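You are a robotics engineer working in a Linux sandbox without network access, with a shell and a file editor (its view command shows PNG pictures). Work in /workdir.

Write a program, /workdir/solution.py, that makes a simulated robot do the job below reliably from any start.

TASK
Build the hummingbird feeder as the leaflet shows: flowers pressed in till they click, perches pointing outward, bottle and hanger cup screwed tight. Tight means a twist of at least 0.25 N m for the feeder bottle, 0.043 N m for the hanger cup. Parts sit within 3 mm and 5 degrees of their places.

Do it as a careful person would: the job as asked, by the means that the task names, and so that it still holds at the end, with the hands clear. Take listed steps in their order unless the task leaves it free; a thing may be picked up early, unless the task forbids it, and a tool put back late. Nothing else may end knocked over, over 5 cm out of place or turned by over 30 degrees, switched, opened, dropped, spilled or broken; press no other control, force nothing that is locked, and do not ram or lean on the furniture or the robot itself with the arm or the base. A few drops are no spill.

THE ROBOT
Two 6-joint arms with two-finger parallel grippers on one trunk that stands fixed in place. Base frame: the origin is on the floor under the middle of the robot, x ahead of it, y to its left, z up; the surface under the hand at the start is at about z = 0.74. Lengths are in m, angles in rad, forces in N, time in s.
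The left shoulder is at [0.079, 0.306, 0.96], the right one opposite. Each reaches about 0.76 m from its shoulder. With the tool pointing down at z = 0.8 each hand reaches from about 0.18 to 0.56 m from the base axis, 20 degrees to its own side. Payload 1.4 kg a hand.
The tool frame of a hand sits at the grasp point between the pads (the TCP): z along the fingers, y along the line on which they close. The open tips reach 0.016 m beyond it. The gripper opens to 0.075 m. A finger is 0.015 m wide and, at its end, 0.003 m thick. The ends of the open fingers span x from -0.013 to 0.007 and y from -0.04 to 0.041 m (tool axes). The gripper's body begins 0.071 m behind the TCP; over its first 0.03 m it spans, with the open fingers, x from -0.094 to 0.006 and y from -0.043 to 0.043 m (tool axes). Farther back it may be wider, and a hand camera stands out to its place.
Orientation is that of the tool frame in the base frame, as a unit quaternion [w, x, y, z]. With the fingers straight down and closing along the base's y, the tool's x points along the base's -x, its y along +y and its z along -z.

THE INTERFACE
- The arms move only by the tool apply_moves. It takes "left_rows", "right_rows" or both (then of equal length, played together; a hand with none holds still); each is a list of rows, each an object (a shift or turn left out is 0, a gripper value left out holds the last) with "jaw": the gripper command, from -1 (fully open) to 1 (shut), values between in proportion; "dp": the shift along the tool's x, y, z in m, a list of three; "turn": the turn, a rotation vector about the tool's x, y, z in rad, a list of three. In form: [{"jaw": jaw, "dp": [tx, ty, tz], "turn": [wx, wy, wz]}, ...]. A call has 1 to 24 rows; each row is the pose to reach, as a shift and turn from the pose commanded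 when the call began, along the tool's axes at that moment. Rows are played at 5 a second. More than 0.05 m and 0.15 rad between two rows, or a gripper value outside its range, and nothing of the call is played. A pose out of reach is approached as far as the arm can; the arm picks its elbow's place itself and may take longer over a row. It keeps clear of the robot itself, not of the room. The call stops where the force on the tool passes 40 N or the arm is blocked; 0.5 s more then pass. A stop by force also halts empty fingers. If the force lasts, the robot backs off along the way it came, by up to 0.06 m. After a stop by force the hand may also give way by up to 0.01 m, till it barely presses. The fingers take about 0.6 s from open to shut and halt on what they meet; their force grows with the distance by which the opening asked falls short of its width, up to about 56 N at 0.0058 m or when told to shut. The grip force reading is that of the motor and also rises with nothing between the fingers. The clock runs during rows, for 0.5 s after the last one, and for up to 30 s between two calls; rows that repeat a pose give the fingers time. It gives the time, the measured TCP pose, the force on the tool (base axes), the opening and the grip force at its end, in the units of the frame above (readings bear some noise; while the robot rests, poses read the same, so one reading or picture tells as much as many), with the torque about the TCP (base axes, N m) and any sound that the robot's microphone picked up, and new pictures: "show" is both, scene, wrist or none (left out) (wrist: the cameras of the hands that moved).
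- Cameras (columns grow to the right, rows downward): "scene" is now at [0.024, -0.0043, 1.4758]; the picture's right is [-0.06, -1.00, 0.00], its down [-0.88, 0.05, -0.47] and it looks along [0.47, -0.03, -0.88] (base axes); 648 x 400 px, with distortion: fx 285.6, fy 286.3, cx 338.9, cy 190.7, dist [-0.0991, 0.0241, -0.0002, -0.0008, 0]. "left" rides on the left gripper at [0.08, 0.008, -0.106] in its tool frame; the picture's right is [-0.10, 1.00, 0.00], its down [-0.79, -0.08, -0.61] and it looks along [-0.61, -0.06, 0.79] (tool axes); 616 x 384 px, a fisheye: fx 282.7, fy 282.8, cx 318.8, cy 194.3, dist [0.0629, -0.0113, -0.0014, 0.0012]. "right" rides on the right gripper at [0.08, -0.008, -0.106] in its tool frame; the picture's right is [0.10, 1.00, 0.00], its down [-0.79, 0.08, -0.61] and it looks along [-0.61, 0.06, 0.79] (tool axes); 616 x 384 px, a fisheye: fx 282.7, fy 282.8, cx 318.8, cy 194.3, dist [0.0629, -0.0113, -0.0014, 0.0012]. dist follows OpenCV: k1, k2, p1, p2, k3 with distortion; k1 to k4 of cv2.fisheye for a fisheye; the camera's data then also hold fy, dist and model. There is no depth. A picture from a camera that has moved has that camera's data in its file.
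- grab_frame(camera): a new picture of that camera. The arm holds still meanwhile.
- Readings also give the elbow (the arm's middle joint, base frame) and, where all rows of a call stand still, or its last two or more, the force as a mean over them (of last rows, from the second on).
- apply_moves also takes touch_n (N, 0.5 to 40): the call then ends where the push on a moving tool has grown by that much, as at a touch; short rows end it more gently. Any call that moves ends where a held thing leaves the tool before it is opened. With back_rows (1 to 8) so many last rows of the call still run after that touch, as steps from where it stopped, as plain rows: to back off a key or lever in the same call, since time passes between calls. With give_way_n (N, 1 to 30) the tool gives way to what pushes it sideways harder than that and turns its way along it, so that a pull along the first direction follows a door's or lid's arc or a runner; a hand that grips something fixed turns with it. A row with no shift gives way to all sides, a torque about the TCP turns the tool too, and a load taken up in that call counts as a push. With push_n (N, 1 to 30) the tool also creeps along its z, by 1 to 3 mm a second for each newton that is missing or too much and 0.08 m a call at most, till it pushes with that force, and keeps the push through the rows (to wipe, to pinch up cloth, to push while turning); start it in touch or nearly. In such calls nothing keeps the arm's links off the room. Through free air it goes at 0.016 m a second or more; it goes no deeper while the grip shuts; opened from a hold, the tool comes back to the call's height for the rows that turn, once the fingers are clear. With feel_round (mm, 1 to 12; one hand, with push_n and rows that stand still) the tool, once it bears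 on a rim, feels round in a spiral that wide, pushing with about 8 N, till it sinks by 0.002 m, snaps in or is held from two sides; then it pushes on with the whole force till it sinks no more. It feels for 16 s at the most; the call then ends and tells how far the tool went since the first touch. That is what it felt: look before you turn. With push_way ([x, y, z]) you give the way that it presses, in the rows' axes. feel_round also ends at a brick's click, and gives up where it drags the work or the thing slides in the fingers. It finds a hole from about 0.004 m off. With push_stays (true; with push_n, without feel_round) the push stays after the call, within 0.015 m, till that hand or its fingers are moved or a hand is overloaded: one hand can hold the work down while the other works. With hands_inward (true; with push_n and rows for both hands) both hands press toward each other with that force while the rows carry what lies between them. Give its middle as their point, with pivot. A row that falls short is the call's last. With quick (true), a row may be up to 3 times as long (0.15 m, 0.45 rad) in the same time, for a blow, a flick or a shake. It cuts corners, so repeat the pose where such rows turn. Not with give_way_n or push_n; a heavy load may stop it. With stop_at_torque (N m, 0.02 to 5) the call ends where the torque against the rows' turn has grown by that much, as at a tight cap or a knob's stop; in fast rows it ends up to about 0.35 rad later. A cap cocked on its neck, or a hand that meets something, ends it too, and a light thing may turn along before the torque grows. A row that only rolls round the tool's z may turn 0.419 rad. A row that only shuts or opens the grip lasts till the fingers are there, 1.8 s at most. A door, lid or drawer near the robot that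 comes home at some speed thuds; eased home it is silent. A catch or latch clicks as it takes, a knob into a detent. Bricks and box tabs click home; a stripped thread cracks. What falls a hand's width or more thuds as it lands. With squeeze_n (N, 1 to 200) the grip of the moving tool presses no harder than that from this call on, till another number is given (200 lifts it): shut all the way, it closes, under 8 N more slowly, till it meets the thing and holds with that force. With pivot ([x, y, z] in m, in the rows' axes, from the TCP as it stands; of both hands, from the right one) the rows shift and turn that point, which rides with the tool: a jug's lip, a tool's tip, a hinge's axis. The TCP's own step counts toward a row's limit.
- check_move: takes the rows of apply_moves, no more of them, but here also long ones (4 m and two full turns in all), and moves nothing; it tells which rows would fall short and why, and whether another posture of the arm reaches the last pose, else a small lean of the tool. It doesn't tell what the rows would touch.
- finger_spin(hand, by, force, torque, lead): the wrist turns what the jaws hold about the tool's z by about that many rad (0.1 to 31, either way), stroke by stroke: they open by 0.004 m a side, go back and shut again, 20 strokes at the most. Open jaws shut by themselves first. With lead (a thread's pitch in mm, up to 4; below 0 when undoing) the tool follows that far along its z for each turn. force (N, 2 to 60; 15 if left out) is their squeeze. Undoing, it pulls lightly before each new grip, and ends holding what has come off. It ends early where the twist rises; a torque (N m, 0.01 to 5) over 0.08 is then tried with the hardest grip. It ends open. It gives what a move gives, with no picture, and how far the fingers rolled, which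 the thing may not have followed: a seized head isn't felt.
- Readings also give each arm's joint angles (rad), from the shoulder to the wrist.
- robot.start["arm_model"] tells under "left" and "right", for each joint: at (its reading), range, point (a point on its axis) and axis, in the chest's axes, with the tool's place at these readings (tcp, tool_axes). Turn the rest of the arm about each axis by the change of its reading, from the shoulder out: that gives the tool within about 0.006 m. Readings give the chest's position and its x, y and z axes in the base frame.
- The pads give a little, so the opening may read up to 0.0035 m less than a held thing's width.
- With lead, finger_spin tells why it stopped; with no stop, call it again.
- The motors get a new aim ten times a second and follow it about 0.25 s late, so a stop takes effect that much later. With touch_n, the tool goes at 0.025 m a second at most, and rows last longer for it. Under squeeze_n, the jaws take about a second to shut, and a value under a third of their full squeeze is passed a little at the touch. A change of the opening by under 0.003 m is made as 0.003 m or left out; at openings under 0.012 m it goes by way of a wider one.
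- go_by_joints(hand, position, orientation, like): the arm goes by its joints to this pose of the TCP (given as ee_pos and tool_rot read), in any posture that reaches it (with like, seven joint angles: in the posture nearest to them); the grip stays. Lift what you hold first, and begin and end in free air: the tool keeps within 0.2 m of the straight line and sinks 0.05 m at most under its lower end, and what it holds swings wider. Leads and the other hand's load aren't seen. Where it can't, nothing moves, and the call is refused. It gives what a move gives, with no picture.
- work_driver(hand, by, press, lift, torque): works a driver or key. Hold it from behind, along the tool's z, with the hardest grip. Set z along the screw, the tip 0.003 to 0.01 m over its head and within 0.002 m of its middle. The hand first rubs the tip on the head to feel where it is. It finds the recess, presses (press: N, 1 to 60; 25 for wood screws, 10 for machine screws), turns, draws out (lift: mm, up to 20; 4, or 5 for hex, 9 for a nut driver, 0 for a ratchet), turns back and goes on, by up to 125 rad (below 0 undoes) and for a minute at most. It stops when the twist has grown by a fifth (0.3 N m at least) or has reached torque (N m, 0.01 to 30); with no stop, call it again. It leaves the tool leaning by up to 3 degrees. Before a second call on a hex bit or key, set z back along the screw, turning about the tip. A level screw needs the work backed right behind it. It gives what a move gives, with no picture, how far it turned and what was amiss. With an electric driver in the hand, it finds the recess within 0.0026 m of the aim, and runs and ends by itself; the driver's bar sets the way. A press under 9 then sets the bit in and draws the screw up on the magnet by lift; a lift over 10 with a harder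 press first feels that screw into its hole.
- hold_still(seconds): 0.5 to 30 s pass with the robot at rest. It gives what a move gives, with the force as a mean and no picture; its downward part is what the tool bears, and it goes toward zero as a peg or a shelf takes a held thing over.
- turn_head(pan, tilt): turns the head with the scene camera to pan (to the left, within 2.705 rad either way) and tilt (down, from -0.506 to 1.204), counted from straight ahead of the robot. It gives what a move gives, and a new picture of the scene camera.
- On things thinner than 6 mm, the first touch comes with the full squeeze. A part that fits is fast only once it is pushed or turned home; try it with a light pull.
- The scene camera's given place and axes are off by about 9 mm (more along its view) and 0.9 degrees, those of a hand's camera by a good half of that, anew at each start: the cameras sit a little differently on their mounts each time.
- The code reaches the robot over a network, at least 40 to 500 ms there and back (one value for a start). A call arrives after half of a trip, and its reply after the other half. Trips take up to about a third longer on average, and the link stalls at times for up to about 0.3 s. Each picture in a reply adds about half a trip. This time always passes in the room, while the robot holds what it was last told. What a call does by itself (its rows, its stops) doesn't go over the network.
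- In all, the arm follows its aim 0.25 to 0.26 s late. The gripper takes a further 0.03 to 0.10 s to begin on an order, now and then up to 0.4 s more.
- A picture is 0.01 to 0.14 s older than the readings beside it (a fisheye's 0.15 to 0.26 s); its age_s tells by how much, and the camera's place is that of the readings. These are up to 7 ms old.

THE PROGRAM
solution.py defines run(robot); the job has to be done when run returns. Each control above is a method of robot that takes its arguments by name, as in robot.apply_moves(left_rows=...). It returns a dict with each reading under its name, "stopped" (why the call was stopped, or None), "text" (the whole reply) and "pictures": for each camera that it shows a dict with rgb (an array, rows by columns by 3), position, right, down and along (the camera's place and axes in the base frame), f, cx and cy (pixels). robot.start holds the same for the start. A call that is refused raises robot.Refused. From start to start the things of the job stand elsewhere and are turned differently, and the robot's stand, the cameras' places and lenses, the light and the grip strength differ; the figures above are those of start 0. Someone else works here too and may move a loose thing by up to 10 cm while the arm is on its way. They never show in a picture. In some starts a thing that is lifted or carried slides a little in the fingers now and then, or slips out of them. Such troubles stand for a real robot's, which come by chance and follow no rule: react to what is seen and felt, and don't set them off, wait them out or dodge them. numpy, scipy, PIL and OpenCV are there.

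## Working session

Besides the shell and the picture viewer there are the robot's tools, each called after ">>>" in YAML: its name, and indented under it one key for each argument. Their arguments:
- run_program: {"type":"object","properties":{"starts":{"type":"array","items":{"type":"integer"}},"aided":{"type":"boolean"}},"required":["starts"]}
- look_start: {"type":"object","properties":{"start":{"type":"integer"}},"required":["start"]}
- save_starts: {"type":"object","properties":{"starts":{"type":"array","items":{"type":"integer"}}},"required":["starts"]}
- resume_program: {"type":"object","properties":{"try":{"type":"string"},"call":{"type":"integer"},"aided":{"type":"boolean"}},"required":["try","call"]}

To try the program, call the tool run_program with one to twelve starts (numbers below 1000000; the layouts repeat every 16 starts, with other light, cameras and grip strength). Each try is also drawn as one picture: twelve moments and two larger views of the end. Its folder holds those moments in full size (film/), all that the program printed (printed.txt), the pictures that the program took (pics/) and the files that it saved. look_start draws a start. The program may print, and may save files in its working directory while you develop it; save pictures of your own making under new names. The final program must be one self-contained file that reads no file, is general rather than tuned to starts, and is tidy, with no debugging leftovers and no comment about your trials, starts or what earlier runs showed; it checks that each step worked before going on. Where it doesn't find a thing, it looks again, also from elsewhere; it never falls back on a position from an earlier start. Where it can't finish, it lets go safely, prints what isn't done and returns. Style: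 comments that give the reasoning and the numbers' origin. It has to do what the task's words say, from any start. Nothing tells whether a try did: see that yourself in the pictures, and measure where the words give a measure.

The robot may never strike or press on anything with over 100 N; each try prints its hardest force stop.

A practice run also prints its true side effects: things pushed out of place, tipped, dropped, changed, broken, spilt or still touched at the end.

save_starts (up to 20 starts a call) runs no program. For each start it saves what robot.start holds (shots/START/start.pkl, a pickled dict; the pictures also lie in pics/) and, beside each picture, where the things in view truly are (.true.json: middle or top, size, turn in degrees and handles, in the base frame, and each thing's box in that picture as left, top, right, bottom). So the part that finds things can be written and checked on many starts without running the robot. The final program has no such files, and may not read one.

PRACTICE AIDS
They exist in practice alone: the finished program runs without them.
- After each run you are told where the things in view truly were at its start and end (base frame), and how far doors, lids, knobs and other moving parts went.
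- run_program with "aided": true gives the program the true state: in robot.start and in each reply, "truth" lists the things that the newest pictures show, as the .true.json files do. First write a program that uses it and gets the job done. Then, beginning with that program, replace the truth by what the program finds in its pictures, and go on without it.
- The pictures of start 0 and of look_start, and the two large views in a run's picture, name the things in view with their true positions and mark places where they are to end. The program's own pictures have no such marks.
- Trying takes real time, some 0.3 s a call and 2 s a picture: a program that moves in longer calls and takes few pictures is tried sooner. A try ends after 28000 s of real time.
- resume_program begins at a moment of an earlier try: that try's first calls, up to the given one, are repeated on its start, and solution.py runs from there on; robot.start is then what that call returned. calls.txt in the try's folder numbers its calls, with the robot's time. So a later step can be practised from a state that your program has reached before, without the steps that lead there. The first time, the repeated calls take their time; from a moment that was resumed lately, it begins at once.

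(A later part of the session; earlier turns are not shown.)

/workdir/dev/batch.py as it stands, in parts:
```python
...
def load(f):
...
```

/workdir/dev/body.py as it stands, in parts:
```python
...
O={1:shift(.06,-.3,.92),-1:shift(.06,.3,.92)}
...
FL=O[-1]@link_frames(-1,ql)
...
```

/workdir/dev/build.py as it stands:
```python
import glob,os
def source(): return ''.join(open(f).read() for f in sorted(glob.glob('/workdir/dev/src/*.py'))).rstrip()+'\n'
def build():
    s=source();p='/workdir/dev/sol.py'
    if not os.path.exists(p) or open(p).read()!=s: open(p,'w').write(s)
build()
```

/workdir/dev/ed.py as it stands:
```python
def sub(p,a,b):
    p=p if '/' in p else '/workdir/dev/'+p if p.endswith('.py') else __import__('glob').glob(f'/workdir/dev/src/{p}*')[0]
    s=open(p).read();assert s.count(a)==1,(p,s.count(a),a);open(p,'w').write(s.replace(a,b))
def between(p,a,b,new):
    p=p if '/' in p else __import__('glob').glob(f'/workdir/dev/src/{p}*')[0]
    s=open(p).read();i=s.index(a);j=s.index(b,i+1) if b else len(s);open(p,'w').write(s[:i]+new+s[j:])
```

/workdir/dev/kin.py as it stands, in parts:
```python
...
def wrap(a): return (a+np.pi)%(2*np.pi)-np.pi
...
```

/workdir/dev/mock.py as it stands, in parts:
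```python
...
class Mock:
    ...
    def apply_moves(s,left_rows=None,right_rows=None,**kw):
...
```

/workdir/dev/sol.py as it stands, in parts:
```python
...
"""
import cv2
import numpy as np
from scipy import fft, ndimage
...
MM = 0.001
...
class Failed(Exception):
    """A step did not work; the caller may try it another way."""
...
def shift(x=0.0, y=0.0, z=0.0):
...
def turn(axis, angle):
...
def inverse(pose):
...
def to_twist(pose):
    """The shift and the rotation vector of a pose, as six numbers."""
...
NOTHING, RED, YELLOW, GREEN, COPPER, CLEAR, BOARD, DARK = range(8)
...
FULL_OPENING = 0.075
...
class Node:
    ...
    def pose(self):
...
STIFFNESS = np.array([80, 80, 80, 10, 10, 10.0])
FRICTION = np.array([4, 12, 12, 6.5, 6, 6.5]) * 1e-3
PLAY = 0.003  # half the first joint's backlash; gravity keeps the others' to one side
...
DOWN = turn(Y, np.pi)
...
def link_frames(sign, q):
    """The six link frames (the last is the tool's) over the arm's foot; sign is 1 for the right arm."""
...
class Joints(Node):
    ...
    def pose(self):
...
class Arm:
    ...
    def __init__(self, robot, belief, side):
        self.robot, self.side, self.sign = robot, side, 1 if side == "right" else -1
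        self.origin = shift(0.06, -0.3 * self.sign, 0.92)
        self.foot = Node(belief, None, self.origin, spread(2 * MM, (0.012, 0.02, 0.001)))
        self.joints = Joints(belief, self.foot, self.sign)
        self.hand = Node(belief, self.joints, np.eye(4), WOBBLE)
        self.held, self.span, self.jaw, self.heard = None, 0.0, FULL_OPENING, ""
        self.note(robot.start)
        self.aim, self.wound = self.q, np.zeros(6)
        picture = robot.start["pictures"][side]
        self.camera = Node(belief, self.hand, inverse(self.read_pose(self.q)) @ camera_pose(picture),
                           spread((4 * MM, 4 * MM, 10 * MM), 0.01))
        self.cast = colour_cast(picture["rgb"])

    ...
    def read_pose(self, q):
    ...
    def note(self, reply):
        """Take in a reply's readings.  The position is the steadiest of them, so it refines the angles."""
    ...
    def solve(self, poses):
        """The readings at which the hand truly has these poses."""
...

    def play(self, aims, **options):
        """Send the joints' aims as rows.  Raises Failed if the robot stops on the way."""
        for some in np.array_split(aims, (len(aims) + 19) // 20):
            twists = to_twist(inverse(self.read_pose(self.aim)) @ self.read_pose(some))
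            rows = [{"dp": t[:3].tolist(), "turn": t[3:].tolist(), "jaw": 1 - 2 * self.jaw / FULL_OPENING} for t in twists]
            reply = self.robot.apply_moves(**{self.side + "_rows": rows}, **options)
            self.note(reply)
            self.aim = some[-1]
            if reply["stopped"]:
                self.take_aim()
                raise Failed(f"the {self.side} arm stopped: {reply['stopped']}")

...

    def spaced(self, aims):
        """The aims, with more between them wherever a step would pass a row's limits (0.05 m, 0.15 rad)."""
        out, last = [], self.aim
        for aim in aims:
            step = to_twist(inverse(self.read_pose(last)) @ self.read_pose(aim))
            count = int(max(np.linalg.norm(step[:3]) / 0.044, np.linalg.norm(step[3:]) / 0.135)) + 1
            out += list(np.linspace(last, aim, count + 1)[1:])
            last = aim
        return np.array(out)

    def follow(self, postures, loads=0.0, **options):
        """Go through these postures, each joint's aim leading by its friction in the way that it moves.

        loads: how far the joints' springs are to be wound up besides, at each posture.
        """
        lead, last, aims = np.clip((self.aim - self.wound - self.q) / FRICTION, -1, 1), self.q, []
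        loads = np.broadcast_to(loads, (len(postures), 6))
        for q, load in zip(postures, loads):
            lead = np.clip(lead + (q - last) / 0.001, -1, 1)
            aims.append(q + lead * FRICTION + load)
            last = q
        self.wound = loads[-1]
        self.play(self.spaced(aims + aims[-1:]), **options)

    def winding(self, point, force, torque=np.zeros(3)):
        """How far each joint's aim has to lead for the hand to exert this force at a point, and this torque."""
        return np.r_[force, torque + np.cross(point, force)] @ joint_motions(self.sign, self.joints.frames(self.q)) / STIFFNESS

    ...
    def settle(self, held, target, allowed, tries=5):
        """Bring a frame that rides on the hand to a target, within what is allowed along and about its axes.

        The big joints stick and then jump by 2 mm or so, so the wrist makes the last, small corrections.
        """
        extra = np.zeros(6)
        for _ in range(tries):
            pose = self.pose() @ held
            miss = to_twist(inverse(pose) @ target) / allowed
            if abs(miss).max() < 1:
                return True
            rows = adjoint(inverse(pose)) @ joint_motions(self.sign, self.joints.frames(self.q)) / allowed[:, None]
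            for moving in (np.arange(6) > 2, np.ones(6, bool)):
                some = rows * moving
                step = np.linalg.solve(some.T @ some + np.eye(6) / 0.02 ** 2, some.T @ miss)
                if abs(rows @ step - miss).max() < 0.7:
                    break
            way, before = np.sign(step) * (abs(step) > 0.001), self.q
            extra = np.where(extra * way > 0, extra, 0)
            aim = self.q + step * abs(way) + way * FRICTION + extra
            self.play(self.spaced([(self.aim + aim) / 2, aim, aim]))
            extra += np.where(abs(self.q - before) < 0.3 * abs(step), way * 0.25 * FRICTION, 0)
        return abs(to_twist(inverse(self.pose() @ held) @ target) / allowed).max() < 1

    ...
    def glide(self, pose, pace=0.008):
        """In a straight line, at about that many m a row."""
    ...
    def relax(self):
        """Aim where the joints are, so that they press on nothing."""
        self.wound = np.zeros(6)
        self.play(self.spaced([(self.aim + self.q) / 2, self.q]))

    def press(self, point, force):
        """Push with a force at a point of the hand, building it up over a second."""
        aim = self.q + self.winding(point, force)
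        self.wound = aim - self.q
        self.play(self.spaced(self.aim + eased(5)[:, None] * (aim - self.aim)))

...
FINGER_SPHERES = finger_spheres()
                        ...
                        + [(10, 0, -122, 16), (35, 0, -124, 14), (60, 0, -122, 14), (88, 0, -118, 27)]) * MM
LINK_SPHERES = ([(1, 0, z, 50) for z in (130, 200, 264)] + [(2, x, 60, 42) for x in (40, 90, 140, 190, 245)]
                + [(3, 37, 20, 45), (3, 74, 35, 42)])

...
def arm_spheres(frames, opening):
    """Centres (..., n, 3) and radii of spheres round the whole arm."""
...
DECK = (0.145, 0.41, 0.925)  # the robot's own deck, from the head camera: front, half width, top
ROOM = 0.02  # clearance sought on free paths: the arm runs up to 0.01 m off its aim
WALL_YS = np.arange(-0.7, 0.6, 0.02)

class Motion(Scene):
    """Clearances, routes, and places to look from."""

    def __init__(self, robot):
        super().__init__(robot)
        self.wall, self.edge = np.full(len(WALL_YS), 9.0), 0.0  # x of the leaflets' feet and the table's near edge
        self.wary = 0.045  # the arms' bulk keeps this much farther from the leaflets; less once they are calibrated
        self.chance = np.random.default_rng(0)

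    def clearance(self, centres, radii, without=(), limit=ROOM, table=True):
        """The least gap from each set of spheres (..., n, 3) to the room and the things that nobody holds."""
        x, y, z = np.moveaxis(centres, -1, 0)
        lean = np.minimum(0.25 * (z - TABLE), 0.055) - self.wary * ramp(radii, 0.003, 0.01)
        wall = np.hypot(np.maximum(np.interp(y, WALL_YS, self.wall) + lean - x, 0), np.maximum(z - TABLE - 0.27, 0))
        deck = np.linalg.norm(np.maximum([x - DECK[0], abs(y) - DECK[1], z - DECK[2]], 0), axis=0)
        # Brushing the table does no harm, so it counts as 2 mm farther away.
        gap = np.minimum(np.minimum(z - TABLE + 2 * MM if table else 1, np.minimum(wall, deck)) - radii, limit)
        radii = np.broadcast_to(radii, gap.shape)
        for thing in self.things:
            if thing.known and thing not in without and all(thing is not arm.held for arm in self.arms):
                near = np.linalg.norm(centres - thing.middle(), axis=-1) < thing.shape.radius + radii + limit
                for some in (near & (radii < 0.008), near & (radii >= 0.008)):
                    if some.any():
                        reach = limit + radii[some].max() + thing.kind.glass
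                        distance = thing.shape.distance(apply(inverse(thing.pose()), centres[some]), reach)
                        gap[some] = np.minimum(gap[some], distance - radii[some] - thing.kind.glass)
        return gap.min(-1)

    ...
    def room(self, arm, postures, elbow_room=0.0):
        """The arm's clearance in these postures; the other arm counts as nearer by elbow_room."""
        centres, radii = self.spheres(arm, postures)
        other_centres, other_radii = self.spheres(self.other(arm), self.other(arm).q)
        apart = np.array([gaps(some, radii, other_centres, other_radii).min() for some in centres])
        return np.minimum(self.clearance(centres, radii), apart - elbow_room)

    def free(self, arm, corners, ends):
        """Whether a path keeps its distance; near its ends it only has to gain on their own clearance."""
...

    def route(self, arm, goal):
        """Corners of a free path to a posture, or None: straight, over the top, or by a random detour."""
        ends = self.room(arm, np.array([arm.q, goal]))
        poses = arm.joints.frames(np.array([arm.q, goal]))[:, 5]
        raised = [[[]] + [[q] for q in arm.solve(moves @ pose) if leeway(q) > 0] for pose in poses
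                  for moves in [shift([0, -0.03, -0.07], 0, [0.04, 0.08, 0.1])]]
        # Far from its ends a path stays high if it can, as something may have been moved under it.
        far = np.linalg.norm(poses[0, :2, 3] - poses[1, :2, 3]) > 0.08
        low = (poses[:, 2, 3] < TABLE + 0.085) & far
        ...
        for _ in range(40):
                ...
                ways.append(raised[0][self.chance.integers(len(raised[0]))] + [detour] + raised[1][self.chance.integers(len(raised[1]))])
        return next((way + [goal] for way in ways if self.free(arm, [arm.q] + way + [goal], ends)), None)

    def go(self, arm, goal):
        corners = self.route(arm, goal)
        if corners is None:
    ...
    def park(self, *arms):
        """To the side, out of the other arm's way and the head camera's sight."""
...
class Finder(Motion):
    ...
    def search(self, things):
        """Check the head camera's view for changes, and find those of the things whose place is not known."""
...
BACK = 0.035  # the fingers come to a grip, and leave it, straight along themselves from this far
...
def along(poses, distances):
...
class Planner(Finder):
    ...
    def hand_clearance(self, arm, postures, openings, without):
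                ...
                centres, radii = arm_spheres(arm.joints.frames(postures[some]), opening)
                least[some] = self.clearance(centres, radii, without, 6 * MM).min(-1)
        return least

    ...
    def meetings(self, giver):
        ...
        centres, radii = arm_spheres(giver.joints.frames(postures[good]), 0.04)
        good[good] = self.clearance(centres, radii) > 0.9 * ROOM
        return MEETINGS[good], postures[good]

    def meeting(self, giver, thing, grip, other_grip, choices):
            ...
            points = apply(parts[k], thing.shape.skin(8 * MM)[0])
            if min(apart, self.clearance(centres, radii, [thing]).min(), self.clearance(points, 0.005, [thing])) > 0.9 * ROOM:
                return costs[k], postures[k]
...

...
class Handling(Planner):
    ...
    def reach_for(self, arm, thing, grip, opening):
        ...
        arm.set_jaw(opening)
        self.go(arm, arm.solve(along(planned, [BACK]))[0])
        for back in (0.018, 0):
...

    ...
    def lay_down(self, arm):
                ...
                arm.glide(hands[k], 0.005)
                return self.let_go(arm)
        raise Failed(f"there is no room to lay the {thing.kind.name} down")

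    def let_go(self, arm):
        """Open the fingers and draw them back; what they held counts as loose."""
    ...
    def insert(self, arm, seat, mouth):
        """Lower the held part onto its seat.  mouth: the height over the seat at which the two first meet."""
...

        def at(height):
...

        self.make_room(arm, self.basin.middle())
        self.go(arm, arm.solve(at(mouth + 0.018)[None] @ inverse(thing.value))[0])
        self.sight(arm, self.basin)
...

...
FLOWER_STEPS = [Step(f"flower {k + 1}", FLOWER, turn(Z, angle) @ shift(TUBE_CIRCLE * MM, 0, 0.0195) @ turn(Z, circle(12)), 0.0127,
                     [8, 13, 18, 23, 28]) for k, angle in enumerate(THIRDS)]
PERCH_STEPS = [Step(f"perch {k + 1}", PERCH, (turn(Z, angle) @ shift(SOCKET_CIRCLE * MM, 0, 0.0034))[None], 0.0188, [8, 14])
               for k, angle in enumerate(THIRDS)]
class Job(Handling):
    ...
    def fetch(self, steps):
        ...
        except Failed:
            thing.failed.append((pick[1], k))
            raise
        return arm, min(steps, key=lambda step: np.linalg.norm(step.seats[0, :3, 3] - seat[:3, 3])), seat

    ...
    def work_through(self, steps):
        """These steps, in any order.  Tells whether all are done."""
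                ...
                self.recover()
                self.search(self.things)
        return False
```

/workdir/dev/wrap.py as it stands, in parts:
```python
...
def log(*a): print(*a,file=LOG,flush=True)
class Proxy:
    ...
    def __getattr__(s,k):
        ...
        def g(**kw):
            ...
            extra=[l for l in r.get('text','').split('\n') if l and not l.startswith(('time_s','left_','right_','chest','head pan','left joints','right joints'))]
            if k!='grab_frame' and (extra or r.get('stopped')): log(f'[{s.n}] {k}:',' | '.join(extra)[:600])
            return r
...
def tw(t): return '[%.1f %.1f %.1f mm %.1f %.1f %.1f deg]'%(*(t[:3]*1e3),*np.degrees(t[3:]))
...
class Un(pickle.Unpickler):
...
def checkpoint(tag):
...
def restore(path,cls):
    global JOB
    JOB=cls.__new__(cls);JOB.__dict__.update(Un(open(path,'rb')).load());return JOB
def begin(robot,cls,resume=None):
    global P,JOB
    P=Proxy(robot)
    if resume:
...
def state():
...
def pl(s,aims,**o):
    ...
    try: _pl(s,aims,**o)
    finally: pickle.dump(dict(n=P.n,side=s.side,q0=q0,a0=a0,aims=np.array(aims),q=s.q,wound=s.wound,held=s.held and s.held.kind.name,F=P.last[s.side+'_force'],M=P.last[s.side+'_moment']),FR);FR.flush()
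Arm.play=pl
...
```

View /workdir/tmp/a.png

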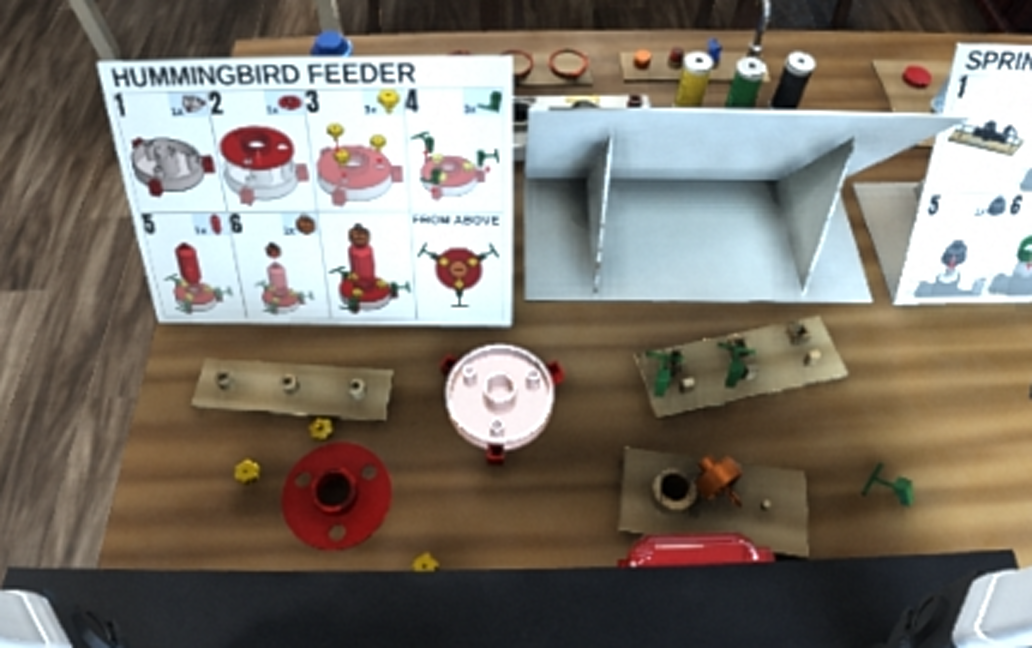

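```bash
cd /workdir/tmp; cat > b3.py <<'EOF'
import sys;sys.path.insert(0,'/workdir/dev')
from body import *
nf=2*len(FINGER_SPHERES)
lab=np.array(['fin']*nf+['slide']*12+['roll']*4+['cam']*4+['up']*3+['fore']*5+['wr']*2)
F=O[1]@link_frames(1,A);c,r=arm_spheres(F,.075);c2,r2=arm_spheres(FL,.075)
rows=[]
for ci in c:
    d=np.linalg.norm(ci[:,None]-c2,axis=2)-r[:,None]-r2
    P=sorted((d[np.ix_(lab==a,lab==b)].min()*1e3,a,b) for a in set(lab) for b in set(lab))[:4]
    rows.append(P)
for P in sorted(rows): print(' '.join('%s-%s %.0f |'%(a,b,g) for g,a,b in P))
EOF
OMP_NUM_THREADS=1 python b3.py; cat > fr.py <<'EOF'
import pickle,numpy as np,sys
np.set_printoptions(precision=1,suppress=True,linewidth=200)
f=open('/workdir/runs/015_start11/fr.pkl','rb');R=[]
while 1:
    try: R.append(pickle.load(f))
    except EOFError: break
for side,lim in(('left',552),('right',259)):
  for j in range(6):
    for s in(1,-1):
        v=[(r['aims'][-1]-r['q'])[j]*1e3 for r in R if r['side']==side and r['n']<=lim and not r['wound'].any() and s*(r['q']-r['q0'])[j]>.003 and (len(r['aims'])<5 or s*(r['aims'][-1]-r['aims'][-4])[j]>0)]
        if len(v)>2: print(side,j,s,len(v),np.percentile(v,[10,30,50,70,90]))
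EOF
python fr.py
```

```text
cam-slide -28 | cam-roll -3 | cam-fin 12 | roll-wr 23 |
cam-fin -15 | cam-slide 17 | fore-wr 27 | roll-fin 35 |
fin-fin -14 | fin-slide -2 | slide-slide 4 | slide-fin 7 |
cam-fin -8 | cam-slide -8 | slide-fin 8 | wr-fin 19 |
fore-slide -2 | fore-fin 8 | fore-wr 9 | fore-roll 27 |
fore-fin -2 | cam-fin 15 | fore-slide 19 | fore-wr 32 |
fore-slide 2 | fore-fin 6 | fore-wr 17 | fore-roll 35 |
cam-fin 2 | cam-slide 21 | fore-wr 25 | slide-fin 26 |
wr-fin 3 | wr-slide 16 | roll-fin 23 | fore-wr 31 |
slide-fin 5 | wr-wr 27 | slide-slide 28 | fore-wr 30 |
fore-fin 5 | fore-slide 10 | fore-wr 25 | fore-roll 41 |
fore-fin 8 | fore-slide 8 | fore-wr 19 | fore-roll 39 |
fore-slide 9 | fore-fin 15 | fore-wr 15 | roll-fin 35 |
fore-fin 9 | fore-slide 11 | fore-wr 22 | fore-roll 43 |
wr-fin 10 | wr-slide 28 | roll-fin 35 | fore-wr 37 |
fore-fin 11 | cam-fin 25 | wr-fin 26 | fore-slide 30 |
fore-fin 12 | fore-slide 18 | fore-wr 30 | wr-fin 41 |
fore-fin 14 | wr-fin 25 | fore-slide 33 | wr-slide 39 |
fore-slide 15 | fore-wr 17 | fore-fin 21 | roll-fin 25 |
fore-fin 15 | fore-slide 30 | wr-fin 33 | fore-wr 40 |
fore-fin 16 | wr-fin 21 | roll-fin 29 | fore-slide 30 |
fore-fin 16 | wr-fin 25 | fore-slide 28 | roll-fin 31 |
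fore-fin 17 | fore-slide 29 | wr-fin 31 | roll-fin 34 |
fore-wr 17 | fore-slide 19 | fore-fin 29 | fore-roll 43 |
fore-fin 18 | wr-fin 23 | fore-slide 26 | roll-fin 27 |
wr-fin 18 | fore-fin 28 | roll-fin 41 | fore-slide 50 |
fore-wr 20 | cam-fin 20 | fore-slide 24 | roll-fin 24 |
wr-fin 23 | slide-fin 39 | roll-fin 44 | wr-slide 48 |
fore-wr 26 | slide-fin 32 | wr-wr 33 | roll-fin 33 |
fore-wr 31 | wr-wr 32 | slide-fin 35 | wr-fin 36 |
left 0 1 20 [1.5 2.5 3.2 4.1 6.4]
left 0 -1 17 [-5.6 -4.3 -2.1 -1.5 -0. ]
left 1 1 31 [ 6.   7.8  8.3 10.1 15. ]
left 1 -1 15 [-22.5 -16.5 -14.9 -11.   -8.9]
left 2 1 22 [-0.4  4.6  8.  10.  11.6]
left 2 -1 24 [-10.7  -8.8  -6.9  -4.4   6.1]
left 3 1 27 [-0.1  3.5  5.9  8.2  9.9]
left 3 -1 36 [-10.1  -6.4  -3.3  -0.7   3.6]
left 4 1 20 [3.  4.9 6.  6.7 9.2]
left 4 -1 12 [-8.5 -7.3 -4.4 -3.4 -2.8]
left 5 1 22 [2.  3.2 4.3 5.3 8.7]
left 5 -1 24 [-7.7 -6.2 -4.4 -3.3 -1.8]
```

```bash
cd /workdir/dev; python - <<'EOF'
from ed import *
between('50','    def play(self','    def spaced','''    def rows(self, aims):
        twists = to_twist(inverse(self.read_pose(self.aim)) @ self.read_pose(aims))
        return {self.side + "_rows": [{"dp": t[:3].tolist(), "turn": t[3:].tolist(), "jaw": 1 - 2 * self.jaw / FULL_OPENING}
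                                      for t in twists]}

    def allowed(self, corners):
        """Whether the robot, which keeps clear of itself, would go through these postures."""
        postures = np.vstack([np.linspace(a, b, 24 // len(corners) + 1)[1:] for a, b in zip([self.q] + corners, corners)])
        try:
            return "short" not in self.robot.check_move(**self.rows(postures))["text"]
        except self.robot.Refused:
            return True  # too long to be checked in one go; play notices a row that falls short

    def play(self, aims, **options):
        """Send the joints' aims as rows.  Raises Failed if the robot stops or falls short on the way."""
        for some in np.array_split(aims, (len(aims) + 19) // 20):
            reply = self.robot.apply_moves(**self.rows(some), **options)
            self.note(reply)
            self.aim = some[-1]
            if reply["stopped"] or "out of reach" in reply["text"]:
                self.take_aim()
                raise Failed(f"the {self.side} arm stopped: {reply['stopped'] or 'out of reach'}")

    def take_aim(self):
        """After a stop the robot's commanded pose is unknown: command the present one outright."""
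        for _ in range(4):
            self.aim, self.wound, pose = self.q, np.zeros(6), self.read_pose(self.q)
            try:
                return self.note(self.robot.go_by_joints(
                    hand=self.side, position=pose[:3, 3].tolist(), like=np.insert(self.q, 2, 0).tolist(),
                    orientation=np.roll(Rotation.from_matrix(pose[:3, :3]).as_quat(), 1).tolist()))
            except self.robot.Refused:  # too near the robot itself: up and away from it first
                away = pose[:3, :3].T @ [0.006, -0.004 * self.sign, 0.01]
                self.note(self.robot.apply_moves(**{self.side + "_rows": [{"dp": away.tolist()}]}))

    def learn_lags(self, before, sure):
        """Joints that have just come to rest from a free move show by how much they stay behind their aim."""
        moved, lag = self.q - before, np.clip(self.aim - self.q, -2 * FRICTION, 2 * FRICTION)
        for row, way in enumerate((-1, 1)):
            self.lags[row] += 0.25 * (lag - self.lags[row]) * ((way * moved > 0.004) & (way * sure > 0.99) & (way * lag > 0))

    def lead(self, ways):
        """What to add to the joints' aims so that they arrive, moving these ways (-1 to 1)."""
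        return self.lags.mean(0) + ways * (self.lags[1] - self.lags[0]) / 2

''')
between('50','    def follow(self','    def winding','''    def follow(self, postures, **options):
        """Go through these postures, each joint's aim leading by its friction in the way that it moves."""
        ways = np.clip((self.aim - self.q - self.lead(0)) / (self.lead(1) - self.lead(0)), -1, 1)
        aims, start, last = [], self.q, self.q
        for q in postures:
            ways = np.clip(ways + (q - last) / 0.001, -1, 1)
            aims.append(q + self.lead(ways))
            last = q
        self.play(self.spaced(aims + aims[-1:]), **options)
        self.learn_lags(start, ways)

''')
sub('50','''            aim = self.q + step * abs(way) + way * FRICTION + extra''','''            aim = self.q + step * abs(way) + self.lead(way) + extra''')
sub('50','''        self.wound = np.zeros(6)
        self.play(self.spaced([(self.aim + self.q) / 2, self.q]))''','''        aim = self.q + self.lead(0)
        self.play(self.spaced([(self.aim + aim) / 2, aim]))''')
sub('50','''        aim = self.q + self.winding(point, force)
        self.wound = aim - self.q
''','''        aim = self.q + self.lead(0) + self.winding(point, force)
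''')
sub('50','self.aim, self.wound, pose = self.q, np.zeros(6), self.read_pose(self.q)','self.aim, pose = self.q, self.read_pose(self.q)')
sub('50','self.aim, self.wound = self.q, np.zeros(6)','self.aim, self.lags = self.q, np.array([-FRICTION, FRICTION])')
sub('50','FRICTION = np.array([4, 12, 12, 6.5, 6, 6.5]) * 1e-3','FRICTION = np.array([3.5, 11.5, 9, 6, 6, 5]) * 1e-3')
sub('50','''[(2, x, 60, 42) for x in (40, 90, 140, 190, 245)]
                + [(3, 37, 20, 45), (3, 74, 35, 42)])''','''[(2, x, 60, 48) for x in (40, 90, 140, 190, 245)]
                + [(3, 37, 20, 48), (3, 74, 35, 48)])''')
sub('70','''ROOM = 0.02''','''SHY = 0.025  # by check_move, the robot keeps its arms this far from the deck's front
ROOM = 0.02''')
sub('70','''class Motion(Scene):''','''def from_deck(points):
    return np.linalg.norm(np.maximum(np.stack([points[..., 0], abs(points[..., 1]), points[..., 2]], -1) - DECK, 0), axis=-1)


def from_refusal(arm, postures, opening):
    """How far the arm, by its readings, stays from where the robot stops it before the deck."""
    centres, radii = arm_spheres(arm.origin @ link_frames(arm.sign, postures), opening)
    return (from_deck(centres - SHY * X) - radii).min(-1)


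class Motion(Scene):''')
sub('70','''        deck = np.linalg.norm(np.maximum([x - DECK[0], abs(y) - DECK[1], z - DECK[2]], 0), axis=0)
''','')
sub('70','np.minimum(wall, deck))','np.minimum(wall, from_deck(centres)))')
sub('70','''        return np.minimum(self.clearance(centres, radii), apart - elbow_room)''','''        return np.min([self.clearance(centres, radii), apart - elbow_room, from_refusal(arm, postures, arm.width)], 0)''')
sub('70','''    def route(self, arm, goal):
        """Corners of a free path to a posture, or None: straight, over the top, or by a random detour."""''','''    def route(self, arm, goal, then=()):
        """Corners of a free path to a posture, or None: straight, over the top, or by a random detour.

        then: postures that the robot also has to allow, straight on from there.
        """''')
sub('70','''        return next((way + [goal] for way in ways if self.free(arm, [arm.q] + way + [goal], ends)), None)

    def go(self, arm, goal):
        corners = self.route(arm, goal)''','''        free = (way + [goal] for way in ways if self.free(arm, [arm.q] + way + [goal], ends))
        return next((way for way in islice(free, 3) if arm.allowed(way + list(then))), None)

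    def go(self, arm, goal, then=()):
        corners = self.route(arm, goal, then)''')
sub('10','import cv2\n','from itertools import islice\n\nimport cv2\n')
sub('80','''                least[some] = self.clearance(centres, radii, without, 6 * MM).min(-1)''','''                least[some] = np.minimum(self.clearance(centres, radii, without, 6 * MM), from_refusal(arm, postures[some], opening)).min(-1)''')
sub('80','''        good[good] = self.clearance(centres, radii) > 0.9 * ROOM''','''        good[good] = np.minimum(self.clearance(centres, radii), from_refusal(giver, postures[good], 0.04)) > 0.9 * ROOM''')
sub('80','''            if min(apart, self.clearance(centres, radii, [thing]).min(), self.clearance(points, 0.005, [thing])) > 0.9 * ROOM:''','''            if min(apart, self.clearance(centres, radii, [thing]).min(), self.clearance(points, 0.005, [thing]),
                   from_refusal(taker, takes[k], FULL_OPENING).min()) > 0.9 * ROOM:''')
sub('85','''        self.go(arm, arm.solve(along(planned, [BACK]))[0])''','''        before, there = arm.solve(along(planned, [BACK, -0.003]))
        self.go(arm, before, [there])''')
sub('85','''        self.go(arm, arm.solve(at(mouth + 0.018)[None] @ inverse(thing.value))[0])''','''        above, pressed = arm.solve(at(np.array([mouth + 0.018, -0.015])) @ inverse(thing.value))
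        self.go(arm, above, [pressed])''')
sub('85','''                return self.let_go(arm)
''','''                self.let_go(arm)
                thing.known = False  # it may have tumbled
                return
''')
sub('90','''            thing.failed.append((pick[1], k))
''','''            thing.failed.append((pick[1], k))
            thing.known = thing.parent is not None
''')
sub('90','self.search(self.things)','self.search([thing for thing in self.things if thing.kind.colour != BOARD])')
sub('wrap.py','wound=s.wound,','')
sub('wrap.py',"if k!='grab_frame' and (extra","if k!='grab_frame' and not (k=='check_move' and 'short' not in r['text']) and (extra")
sub('wrap.py',"Un(open(path,'rb')).load());return JOB","""Un(open(path,'rb')).load())
    for a in JOB.arms:
        if not hasattr(a,'lags'): a.lags=np.array([-FRICTION,FRICTION])
    return JOB""")
sub('t4.py','.0165','.0195')
EOF
cd /workdir/tmp/m; OMP_NUM_THREADS=1 python /workdir/dev/t4.py 013_start8 013_start12
```

```text
013_start8 cover cost 0.0 left w47 open 63 tilt 0 put 0.0 tilt 0  1.0+0.2s
013_start8 flower8 cost 0.5 left w23 open 39 tilt 1 put 0.5 tilt 0  2.7+0.4s
013_start8 flower6 cost 6.2 left w7 open 23 tilt 44 -> right w23 (5.4) put 0.5 tilt 0  2.0+4.4s
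013_start8 flower NO PLAN [np.int64(42), np.int64(24)] [np.int64(0), np.int64(0)]
013_start8 perch9 cost 1.0 right w13 open 29 tilt 4 put 1.0 tilt 15  0.6+0.4s
013_start8 perch7 cost 1.7 right w13 open 29 tilt 36 put 1.4 tilt 0  0.4+0.2s
013_start8 perch5 cost 5.9 right w13 open 29 tilt 10 put 3.1 tilt 0  0.4+0.2s
013_start8 bottle NO PLAN [np.int64(12), np.int64(0)] [np.int64(0), np.int64(0)]
013_start8 cup cost 6.5 right w45 open 61 tilt 21 -> left w45 (4.4) put 0.8 tilt 0  0.6+0.3s
013_start12 cover cost 2.3 left w47 open 63 tilt 45 put 1.5 tilt 45  0.3+0.1s
013_start12 flower8 cost 2.9 left w23 open 39 tilt 29 put 2.7 tilt 30  0.8+0.2s
013_start12 flower4 cost 4.7 right w23 open 39 tilt 44 put 4.2 tilt 45  0.5+0.1s
013_start12 flower6 cost 6.0 left w23 open 39 tilt 44 put 5.6 tilt 45  0.4+0.1s
013_start12 perch9 cost 6.4 right w10 open 26 tilt 42 -> left w13 (4.8) put 1.1 tilt 30  0.3+0.4s
013_start12 perch NO PLAN [np.int64(0), np.int64(0)] [np.int64(11), np.int64(0), np.int64(11), np.int64(13)]
013_start12 perch NO PLAN [np.int64(0), np.int64(0)] [np.int64(0), np.int64(13)]
013_start12 bottle cost 3.1 right w55 open 71 tilt 10 -> left w55 (3.1) put 0.0 tilt 0  0.3+0.3s
013_start12 cup cost 5.4 right w45 open 61 tilt 2 -> left w45 (4.9) put 1.4 tilt 0  0.6+0.3s
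```

>>> resume_program:
  try: "014_start11"
  call: 252

```text
start 11: the program crashed; ended at 529 s after 0 calls; force stops 0; side effects: none; picture: runs/017_start11/film.png
truly, at the start (base frame, m): feeder basin middle [0.425, 0.039, 0.76], turned -79.0 degrees; feeder cover middle [0.338, 0.229, 0.749], turned 70.0 degrees; feeder perch middle [0.464, -0.422, 0.747], turned -174.0 degrees; feeder perch middle [0.42, -0.168, 0.765], turned 72.0 degrees; feeder perch middle [0.231, -0.102, 0.747], turned 139.0 degrees; feeder flower middle [0.365, 0.338, 0.752], turned 27.0 degrees; feeder flower middle [0.307, 0.109, 0.752], turned 20.0 degrees; feeder flower middle [0.276, 0.053, 0.752], turned 66.0 degrees; feeder bottle middle [0.252, -0.2, 0.768], turned -107.0 degrees; hanger cup middle [0.296, -0.292, 0.763], turned -121.0 degrees; bottle rack middle [0.33, -0.16, 0.755], turned -90.0 degrees; perch board middle [0.454, -0.233, 0.755], turned -89.0 degrees; water filter leaflet middle [0.631, -0.19, 0.873], turned 90.0 degrees; flower board middle [0.46, 0.29, 0.752], turned -90.0 degrees; feeder leaflet middle [0.638, 0.257, 0.873], turned -90.0 degrees
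truly, at the end (base frame, m): feeder basin middle [0.423, 0.039, 0.76], turned -79.0 degrees; feeder cover middle [0.431, 0.041, 0.775], turned 41.0 degrees; feeder perch middle [0.464, -0.422, 0.747], turned -174.0 degrees; feeder perch middle [0.42, -0.168, 0.765], turned 72.0 degrees; feeder perch middle [0.231, -0.102, 0.747], turned 139.0 degrees; feeder flower middle [0.392, 0.033, 0.772], turned 42.0 degrees; feeder flower middle [0.276, 0.053, 0.752], turned 66.0 degrees; feeder bottle middle [0.252, -0.2, 0.768], turned -107.0 degrees; hanger cup middle [0.296, -0.292, 0.763], turned -121.0 degrees; bottle rack middle [0.33, -0.16, 0.755], turned -90.0 degrees; flower board middle [0.46, 0.29, 0.752], turned -90.0 degrees; perch board middle [0.454, -0.233, 0.755], turned -89.0 degrees; new diaphragm middle [0.36, -0.63, 0.749], turned -90.0 degrees; feeder leaflet middle [0.638, 0.257, 0.873], turned -90.0 degrees; water filter leaflet middle [0.631, -0.19, 0.873], turned 90.0 degrees; valve leaflet middle [0.629, -0.63, 0.873], turned -90.0 degrees
Traceback (most recent call last):
  File "solution.py", line 6, in run
    arm=Arm(robot,belief,'right');here=arm.read_pose(arm.q)
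  File "/workdir/dev/sol.py", line 784, in __init__
    picture = robot.start["pictures"][side]
              ~~~~~~~~~~~~~~~~~~~~~~~^^^^^^
KeyError: 'right'
```

```bash
cat > /workdir/solution.py <<'EOF'
import sys; sys.path.insert(0,'/workdir/dev')
from wrap import *
import wrap
def run(robot):
    job=begin(robot,Job,'/workdir/runs/014_start11/ck/252.pkl')
    job.done={'cover':job.cover,'flower 2':job.things[8],'flower 3':job.things[6]}
    try:
        for steps in (FLOWER_STEPS,PERCH_STEPS):
            if not job.work_through(steps): break
        state();job.park(*job.arms);checkpoint('parked')
        a=job.left;log('lags',a.lags*1e3,job.right.lags*1e3)
        job.go(a,a.solve((shift(.30,.25,.85)@turn(Z,np.pi)@DOWN)[None])[0])
        try: a.glide(shift(-.07)@a.pose())
        except Failed: pass
        log('after',(a.aim-a.q)*1e3,wrap.P.last['text'])
        for d in ([.04,0,0],[0,0,.03],[0,0,-.03],[0,.03,0],[0,-.03,0]):
            t=shift(*d)@a.pose();a.glide(t);log(d,(a.aim-a.q)*1e3,tw(to_twist(inverse(a.pose())@t)))
    except Exception:
        log(traceback.format_exc()); print('EXC')
EOF
```

```text
(no output)
```

>>> resume_program:
  try: "014_start11"
  call: 252

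```text
start 11: the program ran to its end; ended at 617 s after 43 calls; force stops 0; side effects: none; picture: runs/018_start11/film.png
truly, at the start (base frame, m): feeder basin middle [0.425, 0.039, 0.76], turned -79.0 degrees; feeder cover middle [0.338, 0.229, 0.749], turned 70.0 degrees; feeder perch middle [0.464, -0.422, 0.747], turned -174.0 degrees; feeder perch middle [0.42, -0.168, 0.765], turned 72.0 degrees; feeder perch middle [0.231, -0.102, 0.747], turned 139.0 degrees; feeder flower middle [0.365, 0.338, 0.752], turned 27.0 degrees; feeder flower middle [0.307, 0.109, 0.752], turned 20.0 degrees; feeder flower middle [0.276, 0.053, 0.752], turned 66.0 degrees; feeder bottle middle [0.252, -0.2, 0.768], turned -107.0 degrees; hanger cup middle [0.296, -0.292, 0.763], turned -121.0 degrees; bottle rack middle [0.33, -0.16, 0.755], turned -90.0 degrees; perch board middle [0.454, -0.233, 0.755], turned -89.0 degrees; water filter leaflet middle [0.631, -0.19, 0.873], turned 90.0 degrees; flower board middle [0.46, 0.29, 0.752], turned -90.0 degrees; feeder leaflet middle [0.638, 0.257, 0.873], turned -90.0 degrees
truly, at the end (base frame, m): feeder basin middle [0.423, 0.039, 0.76], turned -79.0 degrees; feeder cover middle [0.431, 0.041, 0.775], turned 41.0 degrees; feeder perch middle [0.464, -0.422, 0.747], turned -174.0 degrees; feeder perch middle [0.42, -0.168, 0.765], turned 72.0 degrees; feeder perch middle [0.231, -0.102, 0.747], turned 139.0 degrees; feeder flower middle [0.444, 0.079, 0.772], turned 161.0 degrees; feeder flower middle [0.392, 0.033, 0.772], turned 42.0 degrees; feeder flower middle [0.275, -0.021, 0.749], turned 41.0 degrees; feeder bottle middle [0.249, -0.202, 0.767], turned 162.0 degrees; hanger cup middle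 [0.296, -0.292, 0.763], turned -121.0 degrees; bottle rack middle [0.33, -0.16, 0.755], turned -90.0 degrees; perch board middle [0.454, -0.233, 0.755], turned -89.0 degrees; new diaphragm middle [0.36, -0.63, 0.749], turned -90.0 degrees; flower board middle [0.46, 0.29, 0.752], turned -90.0 degrees; water filter leaflet middle [0.631, -0.19, 0.873], turned 90.0 degrees; valve leaflet middle [0.629, -0.63, 0.873], turned -90.0 degrees
EXC
```

```bash
cd /workdir/runs/018*; grep -v -E "settle . ok|obs . .* ok|<fetch|<mount|^   " log.txt | cut -c1-190 | head -110
```

```text
[252] >take right flower4 (260.7 51.8 -2.4 | yaw 156.3 tilt 2.1) k121 w23 at [ 0.  -0.  30.3] z [-0.  0. -1.] open 39 tilt 2
[260] obs R flower4 NO sup 0.00 0.00 0.43 0.40 n 88 rel [0.0 0.0 0.0 mm 0.0 0.0 0.0 deg] own 0.0 0.1s
[260] FAILED the right camera does not find the flower
[268] obs R perch5 NO sup 0.00 n 0 rel [0.0 0.0 0.0 mm 0.0 0.0 0.0 deg] own 0.0 0.0s
[272] IDENT at [ 0.255 -0.026] -> flower4(257.1 -17.8 -3.6 | yaw -82.4 tilt 45.3) [0.7  0.7  0.68 0.68 0.68 0.68] 1.0s
[272] >take left flower4 (257.1 -17.8 -3.6 | yaw -82.4 tilt 45.3) k20 w23 at [-5.15  0.   28.92] z [ 0.5    0.    -0.866] open 39 tilt 16
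[291] settle l NO 5 [-5.3 -1.3 9.0 mm -0.1 -0.0 -0.3 deg] -> [-5.5 -0.8 9.5 mm -0.5 -0.7 -0.5 deg]
[293] FAILED the left fingers have not closed on the flower
[295] FAILED the left arm cannot reach that far
Traceback (most recent call last):
  File "/workdir/dev/sol.py", line 1972, in work_through
  File "/workdir/dev/wrap.py", line 125, in g
  File "/workdir/dev/sol.py", line 1949, in mount
  File "/workdir/dev/wrap.py", line 125, in g
  File "/workdir/dev/sol.py", line 1940, in fetch
  File "/workdir/dev/wrap.py", line 125, in g
  File "/workdir/dev/sol.py", line 1777, in take
  File "/workdir/dev/sol.py", line 1760, in close_on
sol.Failed: the left fingers have not closed on the flower

During handling of the above exception, another exception occurred:

Traceback (most recent call last):
  File "solution.py", line 9, in run
  File "/workdir/dev/sol.py", line 1975, in work_through
  File "/workdir/dev/sol.py", line 1925, in recover
  File "/workdir/dev/sol.py", line 1844, in let_go
  File "/workdir/dev/sol.py", line 950, in glide
sol.Failed: the left arm cannot reach that far
```

```bash
cd /workdir; python dev/ov.py 018 260-295; grep -E "^\[2[5-9]" runs/018*/log.txt | cut -c1-170 | head -40; sed -n 250,296p runs/018*/calls.txt | cut -c1-100
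```

```text
7
[252] >take right flower4 (260.7 51.8 -2.4 | yaw 156.3 tilt 2.1) k121 w23 at [ 0.  -0.  30.3] z [-0.  0. -1.] open 39 tilt 2
[260] obs R flower4 NO sup 0.00 0.00 0.43 0.40 n 88 rel [0.0 0.0 0.0 mm 0.0 0.0 0.0 deg] own 0.0 0.1s
[260] FAILED the right camera does not find the flower
[264] obs S basin ok sup 0.82 n 230 rel [-0.4 -0.2 -0.4 mm -0.1 -0.2 0.0 deg] own 0.1 0.1s
[268] obs R basin ok sup 0.73 n 333 rel [-2.0 -2.9 0.0 mm -0.2 0.2 -0.0 deg] own 0.3 0.2s
[268] obs R perch5 NO sup 0.00 n 0 rel [0.0 0.0 0.0 mm 0.0 0.0 0.0 deg] own 0.0 0.0s
[272] obs R basin ok sup 0.80 n 542 rel [-2.9 -0.1 1.0 mm 0.2 -0.1 0.1 deg] own 0.4 0.2s
[272] obs R perch5 ok sup 0.88 n 100 rel [-0.8 -1.4 -1.5 mm -0.2 0.3 -0.3 deg] own 0.9 0.0s
[272] obs R flower4 ok sup 0.58 n 87 rel [0.3 1.4 -0.7 mm 4.7 5.0 -2.4 deg] own 1.5 0.0s
[272] IDENT at [ 0.255 -0.026] -> flower4(257.1 -17.8 -3.6 | yaw -82.4 tilt 45.3) [0.7  0.7  0.68 0.68 0.68 0.68] 1.0s
[272] >take left flower4 (257.1 -17.8 -3.6 | yaw -82.4 tilt 45.3) k20 w23 at [-5.15  0.   28.92] z [ 0.5    0.    -0.866] open 39 tilt 16
[280] obs L flower4 ok sup 0.10 0.78 n 87 rel [-9.2 -2.5 0.7 mm 3.9 11.5 -0.2 deg] own 9.6 0.1s
[284] settle l ok 3 [0.3 -1.1 4.2 mm -0.1 0.6 -0.1 deg] -> [-0.5 -0.1 1.2 mm -0.3 0.1 -0.4 deg]
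[285] obs L flower4 ok sup 0.83 n 91 rel [-0.5 0.3 0.2 mm 0.1 0.4 0.8 deg] own 0.5 0.0s
[291] settle l NO 5 [-5.3 -1.3 9.0 mm -0.1 -0.0 -0.3 deg] -> [-5.5 -0.8 9.5 mm -0.5 -0.7 -0.5 deg]
[293] FAILED the left fingers have not closed on the flower
[295] FAILED the left arm cannot reach that far
250 525.8 s apply_moves
251 528.6 s apply_moves
252 528.9 s grab_frame
253 530.5 s check_move
254 534.3 s apply_moves
255 538.0 s apply_moves
256 539.2 s apply_moves
257 539.6 s check_move
258 544.0 s apply_moves
259 548.2 s apply_moves
260 548.5 s grab_frame
261 549.1 s check_move
262 553.6 s apply_moves
263 557.8 s apply_moves
264 558.1 s grab_frame
265 558.7 s check_move
266 562.3 s apply_moves
267 565.5 s apply_moves
268 565.8 s grab_frame
269 566.5 s check_move
270 570.8 s apply_moves
271 574.9 s apply_moves
272 575.2 s grab_frame
273 577.9 s check_move
274 580.9 s apply_moves
275 583.9 s apply_moves
276 584.9 s apply_moves
277 585.2 s check_move
278 589.6 s apply_moves
279 593.9 s apply_moves
280 594.2 s grab_frame
281 596.5 s apply_moves
282 597.9 s apply_moves
283 599.3 s apply_moves
284 600.8 s apply_moves
285 601.1 s grab_frame
286 603.0 s apply_moves
287 604.5 s apply_moves
288 605.9 s apply_moves
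289 607.4 s apply_moves
290 608.8 s apply_moves
291 610.3 s apply_moves
292 611.5 s apply_moves
293 614.2 s apply_moves
294 615.4 s apply_moves
295 616.6 s apply_moves
```

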